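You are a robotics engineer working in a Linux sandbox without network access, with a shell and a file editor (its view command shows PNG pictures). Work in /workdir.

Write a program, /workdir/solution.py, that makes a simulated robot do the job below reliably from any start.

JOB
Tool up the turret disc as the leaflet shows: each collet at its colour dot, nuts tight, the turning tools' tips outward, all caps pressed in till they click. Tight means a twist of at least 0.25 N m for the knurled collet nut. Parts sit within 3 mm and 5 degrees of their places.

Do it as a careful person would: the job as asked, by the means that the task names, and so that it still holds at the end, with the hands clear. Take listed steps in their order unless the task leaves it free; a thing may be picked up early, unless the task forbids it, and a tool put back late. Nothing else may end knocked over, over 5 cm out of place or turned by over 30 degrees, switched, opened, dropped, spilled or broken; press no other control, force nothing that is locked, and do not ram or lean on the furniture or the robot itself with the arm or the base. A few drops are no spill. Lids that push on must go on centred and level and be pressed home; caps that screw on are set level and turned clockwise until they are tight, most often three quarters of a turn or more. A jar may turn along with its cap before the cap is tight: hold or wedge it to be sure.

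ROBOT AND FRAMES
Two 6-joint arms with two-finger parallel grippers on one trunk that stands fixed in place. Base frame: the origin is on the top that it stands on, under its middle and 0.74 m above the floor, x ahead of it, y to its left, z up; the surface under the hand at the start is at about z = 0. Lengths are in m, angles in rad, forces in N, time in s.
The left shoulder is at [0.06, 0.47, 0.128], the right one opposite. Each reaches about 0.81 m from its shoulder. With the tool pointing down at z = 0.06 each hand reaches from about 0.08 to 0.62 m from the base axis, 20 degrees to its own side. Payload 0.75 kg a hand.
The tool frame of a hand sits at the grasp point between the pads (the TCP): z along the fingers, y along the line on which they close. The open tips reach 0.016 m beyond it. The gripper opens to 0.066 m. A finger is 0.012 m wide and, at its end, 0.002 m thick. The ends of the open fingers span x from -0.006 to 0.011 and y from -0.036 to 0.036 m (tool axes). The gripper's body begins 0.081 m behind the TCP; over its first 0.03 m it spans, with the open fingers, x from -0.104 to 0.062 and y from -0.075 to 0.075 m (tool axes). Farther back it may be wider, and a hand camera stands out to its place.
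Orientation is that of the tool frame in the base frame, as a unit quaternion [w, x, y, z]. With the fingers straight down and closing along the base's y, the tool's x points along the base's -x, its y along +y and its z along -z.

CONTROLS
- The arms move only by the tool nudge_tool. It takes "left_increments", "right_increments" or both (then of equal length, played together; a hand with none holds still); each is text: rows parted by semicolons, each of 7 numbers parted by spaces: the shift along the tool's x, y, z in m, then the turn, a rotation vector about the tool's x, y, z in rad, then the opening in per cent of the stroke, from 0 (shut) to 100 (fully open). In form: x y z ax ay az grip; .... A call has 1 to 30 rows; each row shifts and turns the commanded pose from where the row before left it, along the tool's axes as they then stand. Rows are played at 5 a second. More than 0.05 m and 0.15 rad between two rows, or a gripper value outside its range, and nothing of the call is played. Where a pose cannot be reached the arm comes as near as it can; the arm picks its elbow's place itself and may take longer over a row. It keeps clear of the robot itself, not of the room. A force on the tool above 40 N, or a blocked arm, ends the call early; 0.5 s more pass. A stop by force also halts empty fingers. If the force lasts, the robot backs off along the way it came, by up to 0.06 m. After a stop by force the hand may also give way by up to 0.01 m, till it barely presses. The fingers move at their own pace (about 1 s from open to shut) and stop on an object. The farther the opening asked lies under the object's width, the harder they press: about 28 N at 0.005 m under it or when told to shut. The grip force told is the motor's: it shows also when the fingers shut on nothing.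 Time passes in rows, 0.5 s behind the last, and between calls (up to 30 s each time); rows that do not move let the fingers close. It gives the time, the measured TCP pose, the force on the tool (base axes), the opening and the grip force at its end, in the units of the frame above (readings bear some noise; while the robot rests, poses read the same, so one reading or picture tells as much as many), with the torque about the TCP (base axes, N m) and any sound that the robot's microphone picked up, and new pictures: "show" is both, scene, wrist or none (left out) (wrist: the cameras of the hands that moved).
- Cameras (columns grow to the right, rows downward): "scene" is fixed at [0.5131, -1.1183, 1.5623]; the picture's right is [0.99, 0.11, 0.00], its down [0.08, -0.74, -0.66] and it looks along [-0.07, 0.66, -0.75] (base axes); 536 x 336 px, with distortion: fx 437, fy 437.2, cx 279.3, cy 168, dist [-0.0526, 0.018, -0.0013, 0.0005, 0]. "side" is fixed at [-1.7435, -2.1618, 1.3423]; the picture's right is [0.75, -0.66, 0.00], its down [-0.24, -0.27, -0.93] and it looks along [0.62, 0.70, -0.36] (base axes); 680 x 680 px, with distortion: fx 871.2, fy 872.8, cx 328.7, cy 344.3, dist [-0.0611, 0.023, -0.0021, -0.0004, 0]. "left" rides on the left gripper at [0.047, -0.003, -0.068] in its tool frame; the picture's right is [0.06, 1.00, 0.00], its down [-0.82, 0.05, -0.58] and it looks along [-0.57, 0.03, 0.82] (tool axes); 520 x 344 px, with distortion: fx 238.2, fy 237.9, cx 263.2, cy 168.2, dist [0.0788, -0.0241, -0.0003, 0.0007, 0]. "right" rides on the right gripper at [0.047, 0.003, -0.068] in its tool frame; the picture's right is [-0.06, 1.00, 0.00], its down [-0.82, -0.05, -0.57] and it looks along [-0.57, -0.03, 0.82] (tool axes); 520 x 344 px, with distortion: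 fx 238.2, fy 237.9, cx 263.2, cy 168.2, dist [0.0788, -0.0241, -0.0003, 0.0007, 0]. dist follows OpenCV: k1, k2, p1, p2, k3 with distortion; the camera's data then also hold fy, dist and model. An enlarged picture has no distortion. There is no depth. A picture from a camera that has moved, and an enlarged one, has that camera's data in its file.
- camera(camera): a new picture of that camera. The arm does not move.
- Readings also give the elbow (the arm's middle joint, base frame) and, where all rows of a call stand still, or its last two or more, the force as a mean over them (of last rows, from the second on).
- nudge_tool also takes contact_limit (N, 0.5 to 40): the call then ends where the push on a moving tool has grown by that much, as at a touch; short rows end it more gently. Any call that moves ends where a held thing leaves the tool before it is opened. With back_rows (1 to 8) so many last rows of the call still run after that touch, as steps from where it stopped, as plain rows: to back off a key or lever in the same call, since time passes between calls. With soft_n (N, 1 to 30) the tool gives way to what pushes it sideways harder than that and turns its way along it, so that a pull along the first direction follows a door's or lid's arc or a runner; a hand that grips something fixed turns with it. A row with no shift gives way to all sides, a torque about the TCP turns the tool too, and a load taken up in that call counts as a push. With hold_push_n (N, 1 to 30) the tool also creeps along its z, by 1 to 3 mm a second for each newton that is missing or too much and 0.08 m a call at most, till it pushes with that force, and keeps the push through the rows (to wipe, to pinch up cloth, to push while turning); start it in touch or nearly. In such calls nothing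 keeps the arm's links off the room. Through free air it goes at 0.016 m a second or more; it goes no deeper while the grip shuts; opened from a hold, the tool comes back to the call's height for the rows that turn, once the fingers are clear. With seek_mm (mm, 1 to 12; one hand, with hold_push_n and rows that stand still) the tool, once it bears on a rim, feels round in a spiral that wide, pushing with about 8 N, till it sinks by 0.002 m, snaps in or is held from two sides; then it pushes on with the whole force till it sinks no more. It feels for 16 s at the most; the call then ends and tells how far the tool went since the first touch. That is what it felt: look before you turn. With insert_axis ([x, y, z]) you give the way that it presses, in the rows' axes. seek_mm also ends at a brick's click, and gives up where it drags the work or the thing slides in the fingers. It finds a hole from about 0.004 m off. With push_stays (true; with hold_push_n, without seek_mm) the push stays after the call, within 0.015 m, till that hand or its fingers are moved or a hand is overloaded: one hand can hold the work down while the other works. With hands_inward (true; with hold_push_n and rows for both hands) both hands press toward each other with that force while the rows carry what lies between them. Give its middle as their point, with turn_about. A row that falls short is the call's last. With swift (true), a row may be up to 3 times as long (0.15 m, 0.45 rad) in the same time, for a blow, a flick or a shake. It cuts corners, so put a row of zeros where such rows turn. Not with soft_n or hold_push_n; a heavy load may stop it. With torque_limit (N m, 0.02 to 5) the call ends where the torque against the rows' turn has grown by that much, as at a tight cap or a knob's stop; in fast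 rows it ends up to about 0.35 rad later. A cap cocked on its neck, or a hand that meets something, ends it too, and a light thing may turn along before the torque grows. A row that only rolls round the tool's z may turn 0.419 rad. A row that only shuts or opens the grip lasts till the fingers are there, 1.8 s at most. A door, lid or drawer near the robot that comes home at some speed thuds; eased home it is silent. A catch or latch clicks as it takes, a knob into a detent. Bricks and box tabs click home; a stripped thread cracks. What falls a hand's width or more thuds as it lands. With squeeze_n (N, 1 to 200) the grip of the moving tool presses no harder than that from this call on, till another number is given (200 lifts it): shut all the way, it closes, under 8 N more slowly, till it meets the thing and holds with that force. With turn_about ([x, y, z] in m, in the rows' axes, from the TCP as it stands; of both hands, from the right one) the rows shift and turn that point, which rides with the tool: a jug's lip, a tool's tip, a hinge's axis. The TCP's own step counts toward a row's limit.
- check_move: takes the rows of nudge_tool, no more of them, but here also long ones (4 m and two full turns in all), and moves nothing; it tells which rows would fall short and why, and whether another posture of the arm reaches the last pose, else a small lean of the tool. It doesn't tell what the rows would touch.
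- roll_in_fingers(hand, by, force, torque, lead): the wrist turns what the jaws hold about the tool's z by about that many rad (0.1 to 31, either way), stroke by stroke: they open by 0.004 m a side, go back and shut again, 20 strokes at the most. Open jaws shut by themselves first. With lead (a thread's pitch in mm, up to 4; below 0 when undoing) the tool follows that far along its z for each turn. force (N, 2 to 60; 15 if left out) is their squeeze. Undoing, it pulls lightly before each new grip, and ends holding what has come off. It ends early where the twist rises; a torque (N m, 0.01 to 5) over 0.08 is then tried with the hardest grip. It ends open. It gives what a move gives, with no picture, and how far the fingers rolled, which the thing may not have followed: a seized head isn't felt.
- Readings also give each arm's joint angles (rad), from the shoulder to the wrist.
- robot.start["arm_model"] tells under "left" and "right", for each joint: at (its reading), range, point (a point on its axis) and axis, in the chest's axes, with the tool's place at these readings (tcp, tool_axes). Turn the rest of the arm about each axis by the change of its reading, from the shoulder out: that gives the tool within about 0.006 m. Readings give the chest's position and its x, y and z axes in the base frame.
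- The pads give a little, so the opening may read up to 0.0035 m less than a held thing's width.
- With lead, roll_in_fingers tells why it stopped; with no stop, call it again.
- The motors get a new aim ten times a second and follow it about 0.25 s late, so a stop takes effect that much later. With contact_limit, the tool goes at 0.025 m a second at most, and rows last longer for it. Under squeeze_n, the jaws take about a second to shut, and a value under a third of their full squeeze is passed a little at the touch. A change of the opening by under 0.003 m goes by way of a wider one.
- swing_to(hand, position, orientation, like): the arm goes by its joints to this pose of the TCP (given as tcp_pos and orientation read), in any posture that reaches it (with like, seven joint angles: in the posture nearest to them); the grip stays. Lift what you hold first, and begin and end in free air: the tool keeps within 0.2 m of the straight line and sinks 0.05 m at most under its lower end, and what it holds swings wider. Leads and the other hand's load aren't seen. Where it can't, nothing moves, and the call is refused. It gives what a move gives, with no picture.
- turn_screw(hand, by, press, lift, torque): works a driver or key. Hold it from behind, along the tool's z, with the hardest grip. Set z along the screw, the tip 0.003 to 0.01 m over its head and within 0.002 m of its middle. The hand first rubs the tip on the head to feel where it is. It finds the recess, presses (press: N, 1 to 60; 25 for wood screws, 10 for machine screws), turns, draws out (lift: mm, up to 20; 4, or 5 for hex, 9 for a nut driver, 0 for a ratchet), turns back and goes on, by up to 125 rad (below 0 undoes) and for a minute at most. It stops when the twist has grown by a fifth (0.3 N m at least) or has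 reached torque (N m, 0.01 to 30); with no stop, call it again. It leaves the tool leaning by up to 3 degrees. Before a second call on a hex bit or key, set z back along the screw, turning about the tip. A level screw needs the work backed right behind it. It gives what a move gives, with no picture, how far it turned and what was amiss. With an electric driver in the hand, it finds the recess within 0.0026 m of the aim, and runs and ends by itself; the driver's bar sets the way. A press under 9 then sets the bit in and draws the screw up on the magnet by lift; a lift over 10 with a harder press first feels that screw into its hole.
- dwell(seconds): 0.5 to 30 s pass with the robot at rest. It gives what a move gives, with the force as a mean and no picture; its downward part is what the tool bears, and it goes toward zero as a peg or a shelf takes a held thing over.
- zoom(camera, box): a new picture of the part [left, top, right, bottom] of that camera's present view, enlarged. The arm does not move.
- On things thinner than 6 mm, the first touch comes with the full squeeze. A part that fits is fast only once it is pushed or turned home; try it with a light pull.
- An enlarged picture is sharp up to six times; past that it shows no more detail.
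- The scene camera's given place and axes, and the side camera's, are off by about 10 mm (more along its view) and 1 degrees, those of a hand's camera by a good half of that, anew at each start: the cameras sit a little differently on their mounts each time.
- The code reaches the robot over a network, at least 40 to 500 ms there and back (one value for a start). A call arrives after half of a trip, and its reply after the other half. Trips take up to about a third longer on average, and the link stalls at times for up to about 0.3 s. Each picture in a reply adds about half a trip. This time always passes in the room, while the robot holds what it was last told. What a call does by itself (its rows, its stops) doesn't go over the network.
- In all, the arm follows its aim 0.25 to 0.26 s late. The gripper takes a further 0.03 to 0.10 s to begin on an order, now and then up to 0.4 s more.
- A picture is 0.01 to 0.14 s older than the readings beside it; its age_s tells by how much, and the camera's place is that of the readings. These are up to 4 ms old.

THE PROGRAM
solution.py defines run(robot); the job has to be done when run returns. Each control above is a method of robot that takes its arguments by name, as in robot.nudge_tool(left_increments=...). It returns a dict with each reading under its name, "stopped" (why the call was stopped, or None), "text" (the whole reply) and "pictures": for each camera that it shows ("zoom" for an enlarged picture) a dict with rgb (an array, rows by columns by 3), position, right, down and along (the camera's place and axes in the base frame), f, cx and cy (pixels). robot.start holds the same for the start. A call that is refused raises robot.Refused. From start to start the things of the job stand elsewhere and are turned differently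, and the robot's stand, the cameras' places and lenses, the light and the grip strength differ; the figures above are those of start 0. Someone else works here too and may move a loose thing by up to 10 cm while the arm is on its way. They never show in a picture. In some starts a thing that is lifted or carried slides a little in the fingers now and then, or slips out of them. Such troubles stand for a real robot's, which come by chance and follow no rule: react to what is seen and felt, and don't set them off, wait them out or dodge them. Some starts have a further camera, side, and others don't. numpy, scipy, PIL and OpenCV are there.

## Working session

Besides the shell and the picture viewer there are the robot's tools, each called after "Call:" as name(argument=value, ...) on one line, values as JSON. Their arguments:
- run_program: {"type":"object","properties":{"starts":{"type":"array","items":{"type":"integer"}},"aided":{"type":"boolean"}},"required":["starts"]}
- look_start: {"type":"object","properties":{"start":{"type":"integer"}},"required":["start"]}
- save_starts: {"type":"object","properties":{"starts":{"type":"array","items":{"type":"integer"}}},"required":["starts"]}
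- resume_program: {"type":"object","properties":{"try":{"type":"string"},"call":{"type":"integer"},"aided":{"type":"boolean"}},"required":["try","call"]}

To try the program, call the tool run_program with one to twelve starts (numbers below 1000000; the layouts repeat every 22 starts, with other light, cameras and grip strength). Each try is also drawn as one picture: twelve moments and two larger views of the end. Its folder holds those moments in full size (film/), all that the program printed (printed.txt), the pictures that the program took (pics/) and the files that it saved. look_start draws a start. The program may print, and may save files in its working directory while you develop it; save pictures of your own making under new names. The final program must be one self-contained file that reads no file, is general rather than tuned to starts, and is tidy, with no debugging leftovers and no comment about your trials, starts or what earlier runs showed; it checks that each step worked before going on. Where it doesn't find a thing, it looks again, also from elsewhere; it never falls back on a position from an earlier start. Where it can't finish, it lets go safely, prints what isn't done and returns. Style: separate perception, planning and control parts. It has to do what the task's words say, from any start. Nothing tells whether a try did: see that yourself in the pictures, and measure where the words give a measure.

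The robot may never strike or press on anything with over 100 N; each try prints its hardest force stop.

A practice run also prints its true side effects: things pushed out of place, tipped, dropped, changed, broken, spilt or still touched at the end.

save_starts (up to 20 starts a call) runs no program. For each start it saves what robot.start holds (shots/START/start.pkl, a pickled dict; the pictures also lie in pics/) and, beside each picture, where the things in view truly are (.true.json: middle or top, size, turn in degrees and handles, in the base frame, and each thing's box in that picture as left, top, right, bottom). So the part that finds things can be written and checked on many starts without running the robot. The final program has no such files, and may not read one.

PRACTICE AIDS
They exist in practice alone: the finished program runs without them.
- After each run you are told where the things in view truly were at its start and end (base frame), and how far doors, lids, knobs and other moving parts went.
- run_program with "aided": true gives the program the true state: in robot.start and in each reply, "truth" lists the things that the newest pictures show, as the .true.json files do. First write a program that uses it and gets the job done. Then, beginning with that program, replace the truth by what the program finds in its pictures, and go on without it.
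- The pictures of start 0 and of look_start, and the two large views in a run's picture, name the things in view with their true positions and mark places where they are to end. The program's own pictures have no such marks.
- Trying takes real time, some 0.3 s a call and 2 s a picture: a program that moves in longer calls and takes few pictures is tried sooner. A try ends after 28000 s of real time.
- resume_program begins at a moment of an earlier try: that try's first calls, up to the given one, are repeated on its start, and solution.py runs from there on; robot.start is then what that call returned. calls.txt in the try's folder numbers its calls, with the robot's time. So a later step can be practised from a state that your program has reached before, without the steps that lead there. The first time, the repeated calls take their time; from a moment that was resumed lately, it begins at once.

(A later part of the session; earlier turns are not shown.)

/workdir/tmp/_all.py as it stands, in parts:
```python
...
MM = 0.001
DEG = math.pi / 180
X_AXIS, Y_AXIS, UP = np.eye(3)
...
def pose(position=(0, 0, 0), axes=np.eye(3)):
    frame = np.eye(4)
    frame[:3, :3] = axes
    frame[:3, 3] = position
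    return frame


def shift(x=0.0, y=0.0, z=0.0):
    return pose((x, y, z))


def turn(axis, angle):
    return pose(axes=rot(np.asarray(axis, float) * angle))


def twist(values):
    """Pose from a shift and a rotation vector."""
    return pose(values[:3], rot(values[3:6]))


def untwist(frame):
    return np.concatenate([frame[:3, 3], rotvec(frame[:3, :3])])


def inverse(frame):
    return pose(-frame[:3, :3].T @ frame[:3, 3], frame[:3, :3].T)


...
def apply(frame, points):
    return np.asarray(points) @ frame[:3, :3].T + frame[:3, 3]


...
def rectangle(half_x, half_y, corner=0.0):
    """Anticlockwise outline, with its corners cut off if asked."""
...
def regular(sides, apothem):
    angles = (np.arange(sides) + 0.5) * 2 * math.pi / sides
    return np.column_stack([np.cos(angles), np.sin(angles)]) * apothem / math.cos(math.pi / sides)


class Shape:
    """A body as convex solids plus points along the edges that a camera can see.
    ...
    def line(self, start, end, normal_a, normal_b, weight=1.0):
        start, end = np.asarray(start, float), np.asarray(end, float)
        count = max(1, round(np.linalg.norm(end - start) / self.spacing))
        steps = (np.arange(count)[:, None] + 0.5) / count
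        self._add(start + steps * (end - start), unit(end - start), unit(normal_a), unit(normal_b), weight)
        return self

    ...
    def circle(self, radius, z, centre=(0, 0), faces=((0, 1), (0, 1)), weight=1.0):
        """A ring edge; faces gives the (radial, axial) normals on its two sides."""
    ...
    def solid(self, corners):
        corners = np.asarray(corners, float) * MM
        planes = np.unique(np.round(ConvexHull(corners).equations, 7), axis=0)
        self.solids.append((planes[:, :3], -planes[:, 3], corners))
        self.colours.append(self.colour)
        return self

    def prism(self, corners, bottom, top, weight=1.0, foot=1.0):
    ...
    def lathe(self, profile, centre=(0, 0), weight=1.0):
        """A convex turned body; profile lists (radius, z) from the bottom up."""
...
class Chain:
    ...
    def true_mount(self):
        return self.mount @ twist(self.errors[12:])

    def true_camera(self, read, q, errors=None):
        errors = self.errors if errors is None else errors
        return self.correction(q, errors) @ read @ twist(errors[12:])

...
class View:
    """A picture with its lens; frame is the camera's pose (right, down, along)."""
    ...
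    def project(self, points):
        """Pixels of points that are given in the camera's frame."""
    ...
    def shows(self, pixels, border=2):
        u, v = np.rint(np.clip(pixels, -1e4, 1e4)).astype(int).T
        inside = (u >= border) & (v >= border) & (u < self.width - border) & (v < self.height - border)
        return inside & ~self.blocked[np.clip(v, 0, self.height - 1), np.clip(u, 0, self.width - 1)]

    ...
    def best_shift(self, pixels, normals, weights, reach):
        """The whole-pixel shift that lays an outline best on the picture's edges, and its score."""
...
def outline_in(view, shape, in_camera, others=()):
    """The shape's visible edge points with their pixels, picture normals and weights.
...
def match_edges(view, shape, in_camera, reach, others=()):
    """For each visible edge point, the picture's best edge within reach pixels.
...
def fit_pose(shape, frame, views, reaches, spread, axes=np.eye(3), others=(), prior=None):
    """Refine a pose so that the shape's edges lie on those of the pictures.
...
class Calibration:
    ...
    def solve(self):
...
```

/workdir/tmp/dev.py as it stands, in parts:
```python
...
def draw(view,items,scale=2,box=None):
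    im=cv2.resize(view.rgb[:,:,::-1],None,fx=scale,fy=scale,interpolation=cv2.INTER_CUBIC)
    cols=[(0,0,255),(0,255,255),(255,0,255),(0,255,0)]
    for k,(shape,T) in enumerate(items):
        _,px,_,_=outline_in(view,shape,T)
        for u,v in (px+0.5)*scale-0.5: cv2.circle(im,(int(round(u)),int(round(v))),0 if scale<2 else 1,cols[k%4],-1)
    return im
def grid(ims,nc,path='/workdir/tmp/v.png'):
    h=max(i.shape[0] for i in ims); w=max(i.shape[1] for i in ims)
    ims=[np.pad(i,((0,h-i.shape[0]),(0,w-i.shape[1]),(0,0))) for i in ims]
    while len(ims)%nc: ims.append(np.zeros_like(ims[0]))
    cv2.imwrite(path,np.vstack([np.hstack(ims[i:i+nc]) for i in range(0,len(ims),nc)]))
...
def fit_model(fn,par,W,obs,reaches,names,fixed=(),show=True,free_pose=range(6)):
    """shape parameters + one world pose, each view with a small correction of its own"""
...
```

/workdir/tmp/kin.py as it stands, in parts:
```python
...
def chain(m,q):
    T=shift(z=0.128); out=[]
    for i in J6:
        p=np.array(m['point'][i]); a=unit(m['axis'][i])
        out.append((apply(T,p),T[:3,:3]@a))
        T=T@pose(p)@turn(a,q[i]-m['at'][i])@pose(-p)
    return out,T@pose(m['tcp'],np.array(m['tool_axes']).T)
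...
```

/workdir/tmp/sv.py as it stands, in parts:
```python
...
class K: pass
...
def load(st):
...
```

View /workdir/tmp/v.png

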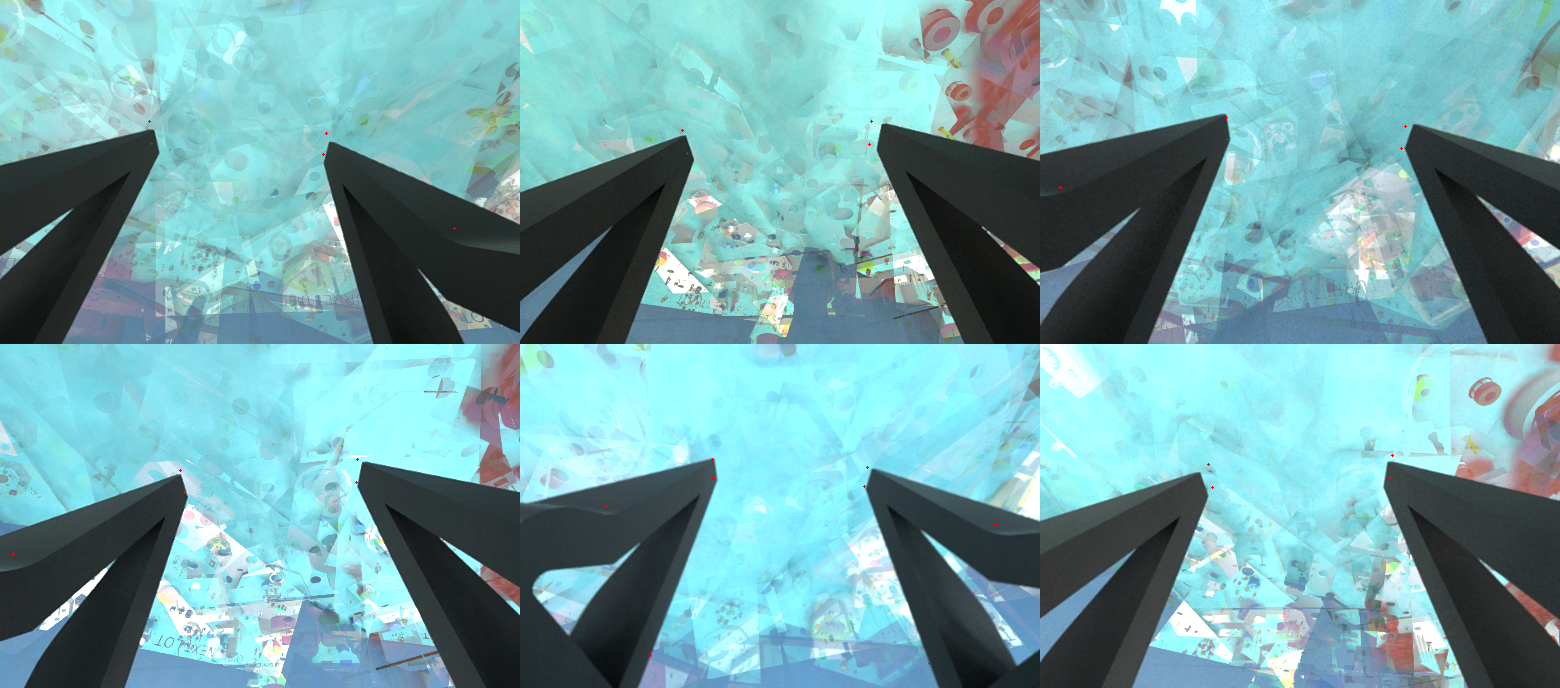

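```bash
cd /workdir && cat > tmp/t4.py <<'E'
exec(open('/workdir/tmp/sv.py').read().split("if __name__")[0])
R=pickle.load(open('tmp/cal0.pkl','rb')); obs=[]
for st in range(110,130):
  C,V,_=load(st)
  for s in C:
    c=C[s]; c.errors=R[st][1][s]; VV=[v for v in V if v.chain is c]; v0=VV[0]
    v=View(dict(rgb=np.median([x.rgb for x in VV],0).astype(np.uint8),f=v0.focal[0],fy=v0.focal[1],cx=v0.centre[0],cy=v0.centre[1],dist=v0.dist,position=[0,0,0],right=[1,0,0],down=[0,1,0],along=[0,0,1]))
    obs.append(dict(v=v,T=inverse(c.true_mount()),T0=inverse(c.true_mount()),N=inverse(c.mount),gap=np.mean([x.reply[s+'_finger_gap'] for x in VV])*1000))
names='xn xf zn zf t xa ya xb yb'.split()
def fing(p,gap=66):
    xn,xf,zn,zf,t,xa,ya,xb,yb=p; s=Shape(1.0)
    for g in(1,-1):
        P=lambda x,y,z:(x,g*(gap/2+y),z)
        s.line(P(xn,t,zn),P(xa,ya,-25),-UP,-UP).line(P(xf,0,zf),P(xb,yb,-25),-UP,-UP).line(P(xn,0,zn),P(xf,0,zf),-UP,-UP,2).line(P(xn,0,zn),P(xn,t,zn),-UP,-UP,2)
    s.corners=np.array([[0,0,0.],[0,0,0.01]]); return s
p=np.array([6.8,-1.1,17,15,2,17.5,15.3,-9,0.])
for it,reach in enumerate([14,10,8,6,5,4,3,3,2,2,2,2,2]):
    S=fing(p); Sd=[fing(p+1e-3*e) for e in np.eye(len(p))]; A=np.diag([.3,.3,1,1,.3,.3,.3,.3,3]); b=np.zeros(len(p)); keep=[]; res=[]
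    b[2:4]+=(p[2:4].mean()-16)*30; A[2:4,2:4]+=15
    for o in obs:
        v,T=o['v'],o['T']; P,N,F,w,w0=match_edges(v,S,T,reach)
        f=lambda T,P:((v.project(apply(T,P))-F)*N).sum(1)
        r=f(T,P); J=np.column_stack([(f(twist(e*1e-5)@T,P)-r)/1e-5 for e in np.eye(6)])
        i=cKDTree(S.edges[:,:3]).query(P)[1]; K=np.column_stack([(f(T,s.edges[i,:3])-r)/1e-3 if len(s.edges)==len(S.edges) else 0*r for s in Sd])
        ww=w/(1+(r/(0.45*reach))**2)**2/(max(1,reach/3)**2); L=np.diag(1/np.array([2.5*MM,2.5*MM,2.5*MM,.3*DEG,.3*DEG,.3*DEG])**2)
        H=J.T@(J*ww[:,None])+L; Hi=np.linalg.inv(H); Cc=J.T@(K*ww[:,None]); g=J.T@(ww*r)+L@untwist(T@inverse(o['T0']))
        A+=K.T@(K*ww[:,None])-Cc.T@Hi@Cc; b+=K.T@(ww*r)-Cc.T@Hi@g; keep.append((o,Hi,Cc,g)); res.append(np.sqrt((ww*r*r).sum()/ww.sum()))
    dp=-np.linalg.solve(A,b)*(it>1); p+=dp
    for o,Hi,Cc,g in keep: o['T']=twist(-Hi@(g+Cc@dp))@o['T']
    if it>7: print(dict(zip(names,p.round(2).tolist())),np.round([np.mean(res),np.max(res)],2))
sc=np.array([1000]*3+[1/DEG]*3)
for key in('T0','N'):
    E=np.array([untwist(o[key]@inverse(o['T']))*sc for o in obs]); print(key,E[::2].mean(0),E[1::2].mean(0),E.std(0))
grid([draw(o['v'],[(fing(p),o['T'])],1) for o in obs[:6]],3)
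E
python tmp/t4.py
```

```text
{'xn': 8.14, 'xf': -1.69, 'zn': 15.86, 'zf': 15.93, 't': 1.69, 'xa': 16.19, 'ya': 19.92, 'xb': -16.87, 'yb': 4.25} [0.12 0.37]
{'xn': 8.14, 'xf': -1.68, 'zn': 15.86, 'zf': 15.94, 't': 1.69, 'xa': 16.17, 'ya': 19.96, 'xb': -16.88, 'yb': 4.25} [0.12 0.33]
{'xn': 8.14, 'xf': -1.68, 'zn': 15.86, 'zf': 15.94, 't': 1.69, 'xa': 16.18, 'ya': 19.95, 'xb': -16.85, 'yb': 4.24} [0.12 0.32]
{'xn': 8.14, 'xf': -1.68, 'zn': 15.86, 'zf': 15.94, 't': 1.69, 'xa': 16.19, 'ya': 19.92, 'xb': -16.81, 'yb': 4.22} [0.12 0.31]
{'xn': 8.15, 'xf': -1.68, 'zn': 15.86, 'zf': 15.93, 't': 1.69, 'xa': 16.21, 'ya': 19.87, 'xb': -16.76, 'yb': 4.2} [0.12 0.31]
T0 [-1.126  0.101  0.239 -0.027  0.171  0.039] [ 0.197 -1.251  1.259  0.034 -0.121  0.076] [1.31  1.653 2.033 0.26  0.204 0.325]
N [ 0.557  1.654 -1.736  0.081  0.085 -0.112] [ 0.521 -1.456  1.501  0.023 -0.086  0.128] [3.699 3.851 6.557 0.3   0.298 0.387]
```

```bash
cd /workdir && cat > tmp/t5.py <<'E'
exec(open('/workdir/tmp/sv.py').read().split("if __name__")[0])
R=pickle.load(open('tmp/cal0.pkl','rb')); ims=[]
X,Y=np.meshgrid(np.arange(0.9,-0.2,-0.003),np.arange(0.95,-0.75,-0.003),indexing='ij')
for st in (110,111,113,116,123,129):
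  C,V,_=load(st)
  for s in C: C[s].errors=R[st][1][s]
  P=np.stack([X,Y,0*X],-1); L=[]
  for v in V:
    v.frame=v.chain.true_camera(v.read_frame,v.joints); q=apply(inverse(v.frame),P); px=v.project(q)
    ok=v.shows(px.reshape(-1,2)).reshape(X.shape)&(q[...,2]>0.05)
    im=cv2.remap(v.rgb,px.astype(np.float32),None,cv2.INTER_LINEAR).astype(np.float32); d=np.linalg.norm(q,axis=-1)
    w=ok*(v.frame[2,3]/d)**24; L.append((im,w))
  m=(sum(i*w[...,None] for i,w in L)/(sum(w for i,w in L)[...,None]+1e-30)).astype(np.uint8)[:,:,::-1].copy()
  for x in np.arange(-0.1,0.9,0.1):
    for y in np.arange(-0.7,0.95,0.1): cv2.circle(m,(int(round((0.95-y)/0.003)),int(round((0.9-x)/0.003))),2 if abs(x)<1e-6 or abs(y)<1e-6 else 1,(0,255,255),-1)
  ims.append(m)
grid(ims,3)
E
python tmp/t5.py
```

```text
(no output)
```

View /workdir/tmp/v.png

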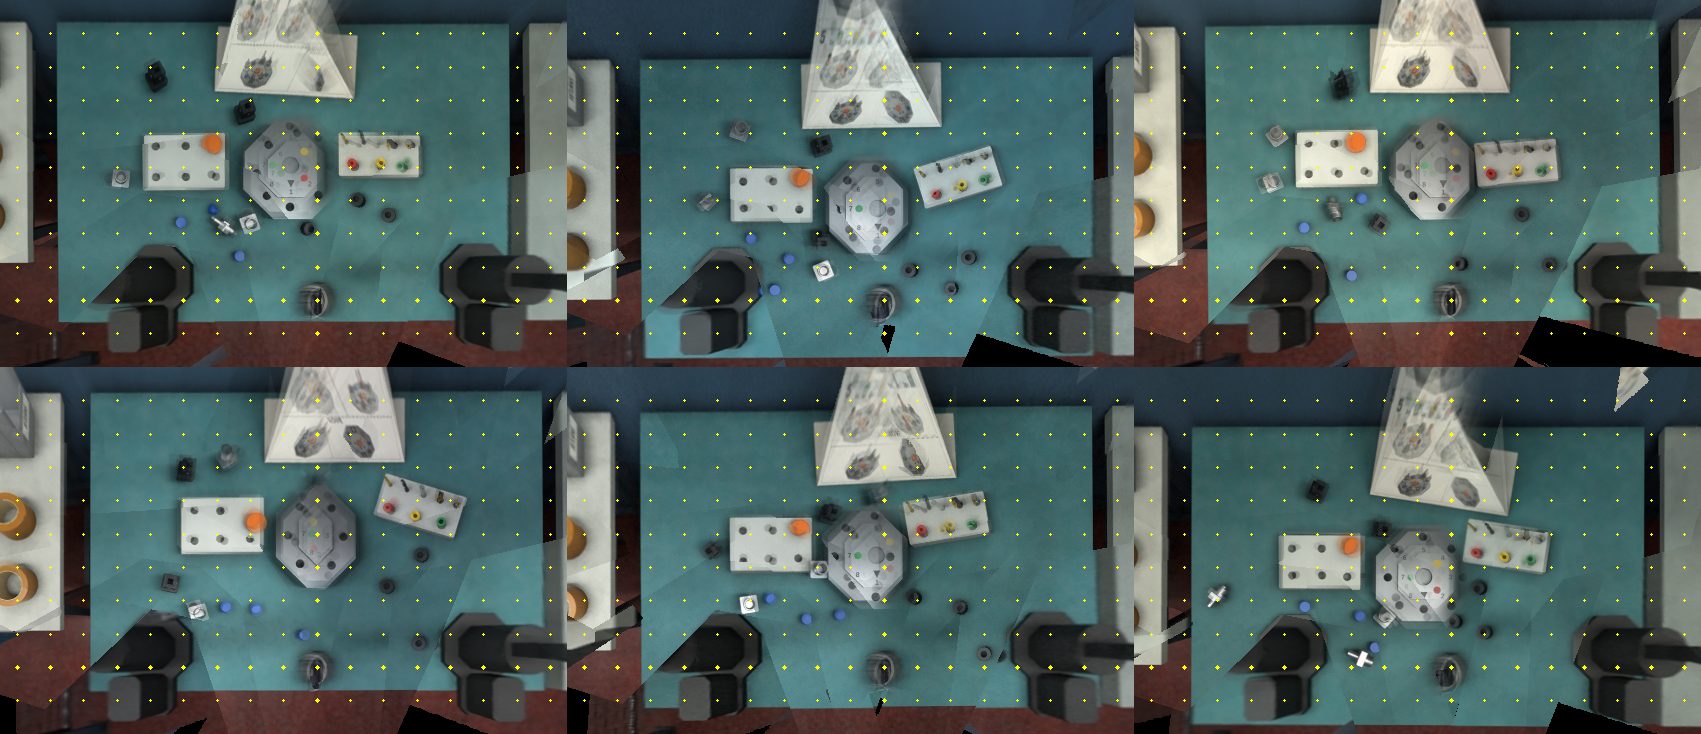

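```bash
cd /workdir && cat > tmp/t6.py <<'E'
exec(open('/workdir/tmp/sv.py').read().split("if __name__")[0])
R=pickle.load(open('tmp/cal0.pkl','rb')); ims=[]
def leaf(w,d,h,d2):
    s=Shape(8.); n=(-h,0,d); 
    A,B,Cc=(0,0),(d,h),(d2,0)
    P=lambda p,y:(p[0],y,p[1])
    s.line(P(A,-w),P(A,w),n,n).line(P(B,-w),P(B,w),n,n)
    for y in(-w,w): s.line(P(A,y),P(B,y),n,n).line(P(A,y),P(Cc,y),(0,y,0),(0,y,0),0.5).line(P(Cc,y),P(B,y),(0,y,0),(0,y,0),0.5)
    return s.solid([P(p,y) for p in(A,B,Cc) for y in(-w,w)])
for st,W in((113,pose((.62,.055,0))),(111,pose((.515,.04,0)))):
  C,V,_=load(st)
  for s in C: C[s].errors=R[st][1][s]
  for v in V: v.frame=v.chain.true_camera(v.read_frame,v.joints)
  p=[208,150,290,195]
  if st==113:
    import scipy.optimize as so
    best=[]
    for d in range(90,220,15):
      for h in range(230,380,15):
        S=leaf(208,d,h,195); sc=0
        for i in (0,1,5,11):
            P,px,N,w=outline_in(V[i],S,inverse(V[i].frame)@W); sc+=V[i].best_shift(px,N,w,5)[1]
        best.append((sc,d,h))
    print(sorted(best)[-3:]); p0=[208,*max(best)[1:],195]
  p,W,im=fit_model(leaf,p0,W,[dict(v=V[i]) for i in (0,1,4,5,10,11,15)],[10,8,8,6,5,4,3,2,2],'w d h d2'.split(),free_pose=[0,1,5]); ims+=[im[1],im[3]]
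mast=Shape(5.).lathe([(50,0),(50,42)]).lathe([(40,42),(30,100)])
mast.solid([(x+dx,y,z) for x,y in regular(8,17) for dx,z in((0,100),(-130,500))]); mast.line((0,0,100),(-130,0,500),UP,UP)
base=Shape(5.).prism(regular(8,100),0,8).lathe([(65,8),(62,78)]).prism(rectangle(50,52)+(-130,0),0,60)
for i in(6,7,12,13,9):
    v=V[i]; ims.append(draw(v,[(mast,inverse(v.frame)),(base,inverse(v.frame)@shift(.06,.47)),(base,inverse(v.frame)@shift(.06,-.47))],1))
grid(ims,3)
E
python tmp/t6.py
```

```text
[(np.float64(2.4859339700661933), 180, 365), (np.float64(2.5240306208673986), 165, 320), (np.float64(2.528876439568337), 180, 350)]
leaf w=208.35 d=187.27 h=346.10 d2=195.10 | rms 0.38 at [615.928  38.648   7.615] tilt 0.0 yaw -0.3
leaf w=210.70 d=183.65 h=347.82 d2=194.22 | rms 0.47 at [519.643  36.665  -3.875] tilt 0.0 yaw 0.8
```

View /workdir/tmp/v.png

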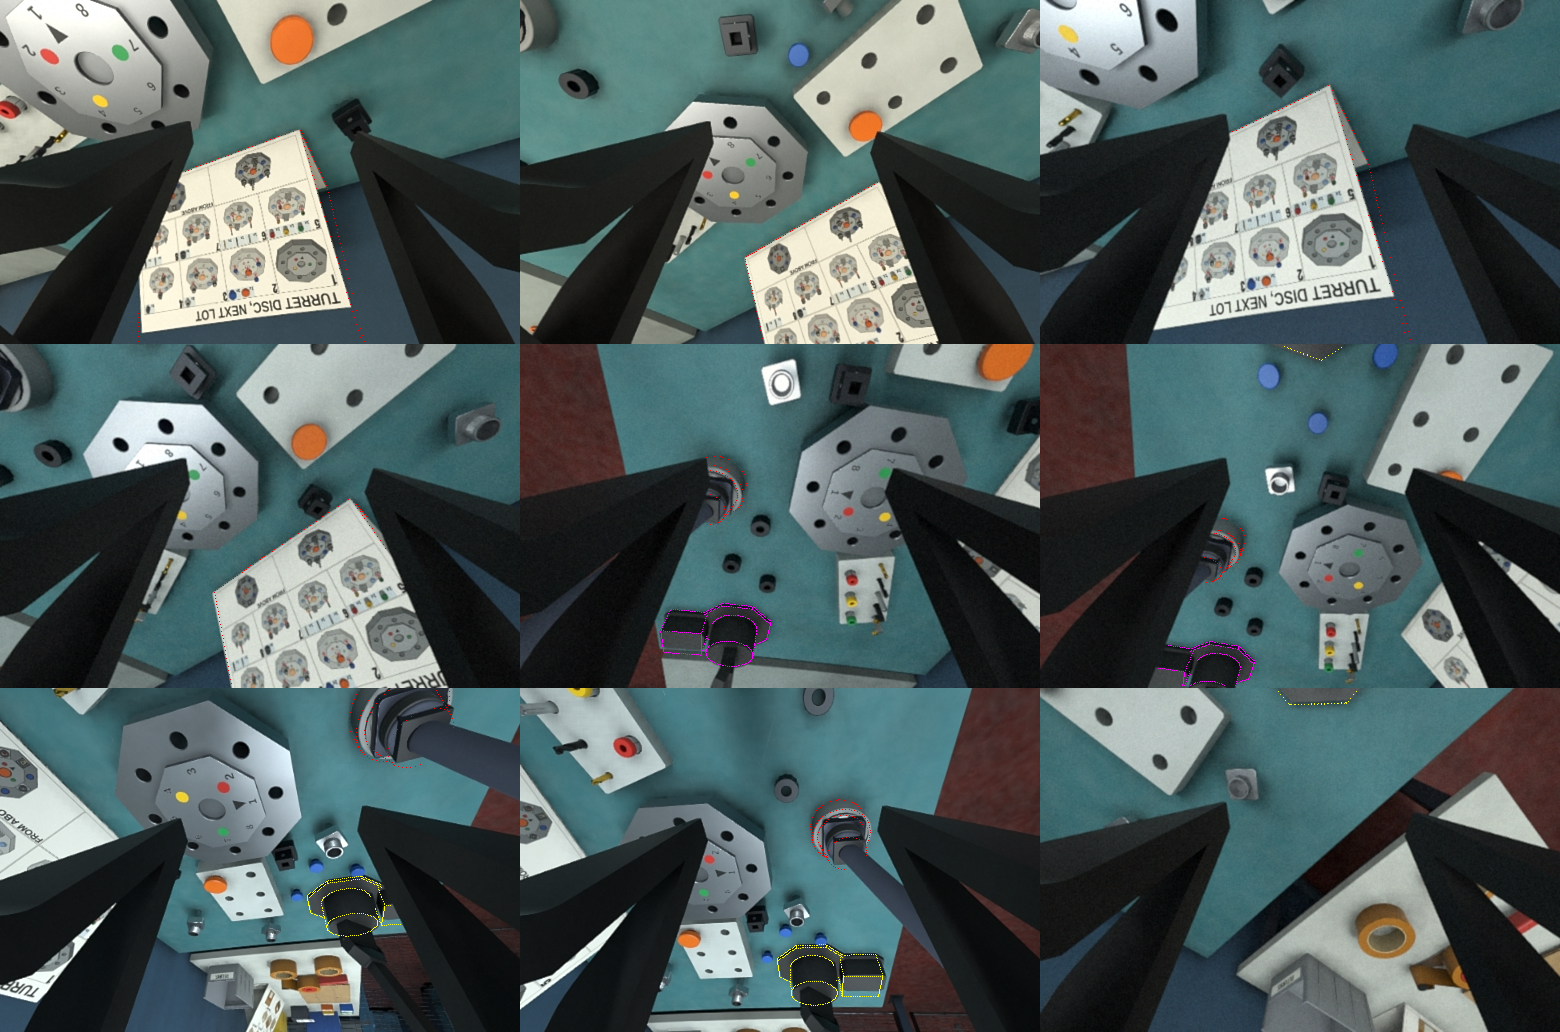

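```bash
cd /workdir && cat > tmp/t7.py <<'E'
exec(open('/workdir/tmp/t6.py').read().split("for st,W in")[0])
def leaf2(w,d,h,d2,k):
    s=Shape(8.); n=(-h,0,d); P=lambda p,y:(p[0],y,p[1]); A,B,Cc,M=(0,0),(d,h),(d2,0),(d*k/100,h*k/100)
    s.line(P(A,-w),P(A,w),n,n).line(P(B,-w),P(B,w),n,n)
    for y in(-w,w): s.line(P(A,y),P(B,y),n,n).line(P(A,y),P(Cc,y),(0,y,0),(0,y,0),0.5).line(P(Cc,y),P(M,y),(0,y,0),(0,y,0),0.5)
    return s.solid([P(p,y) for p in(A,M,Cc) for y in(-w,w)])
for st,W in((113,pose((.612,.039,0))),(111,pose((.52,.037,0)))):
  C,V,_=load(st)
  for s in C: C[s].errors=R[st][1][s]
  for v in V: v.frame=v.chain.true_camera(v.read_frame,v.joints)
  p,W,im=fit_model(leaf2,[210,153,284,195,75],W,[dict(v=V[i]) for i in (0,1,4,5,10,11,15)],[10,8,8,6,5,4,3,2,2],'w d h d2 k'.split(),free_pose=[0,1,5]); ims+=[im[1]]
def mastf(r,h,rp,x0,y0,x1,y1):
    s=Shape(5.).lathe([(r,0),(r,h)]); return s
# pole axis from silhouettes
for st in(111,113,123,129):
  C,V,_=load(st)
  for s in C: C[s].errors=R[st][1][s]
  for v in V: v.frame=v.chain.true_camera(v.read_frame,v.joints)
  pole=Shape(10.).lathe([(16,30),(16,450)]); 
  f=fit_pose(pole,shift(0,0,.08)@turn(Y_AXIS,-18*DEG),[V[i] for i in(6,7,12,13,16)],[.06,.04,.03,.02,.01,.006,.004],[.05,.05,.001,.3,.3,.01])
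  a=f.frame[:3,2]; print(st,f.support,f.frame[:3,3]+a*(0.1-f.frame[2,3])/a[2],a)
  if st<114: ims+=[draw(V[i],[(pole,inverse(V[i].frame)@f.frame)],1) for i in(7,12)]
grid(ims,3)
E
python tmp/t7.py
```

```text
leaf2 w=211.43 d=156.14 h=282.81 d2=194.69 k=73.27 | rms 0.36 at [622.983  33.691  -0.488] tilt 0.0 yaw -0.2
leaf2 w=210.94 d=154.93 h=283.02 d2=194.43 k=73.49 | rms 0.38 at [518.024  36.607  -1.01 ] tilt 0.0 yaw 0.8
111 0.5062444753806565 [-0.005 -0.002  0.1  ] [-0.23  -0.085  0.97 ]
113 0.5706398666942766 [ 0.009 -0.005  0.1  ] [-0.342  0.019  0.939]
123 0.6406448112487707 [-0.    -0.001  0.1  ] [-0.31  -0.013  0.951]
129 0.542478978615672 [-0.    -0.003  0.1  ] [-0.343  0.038  0.939]
```

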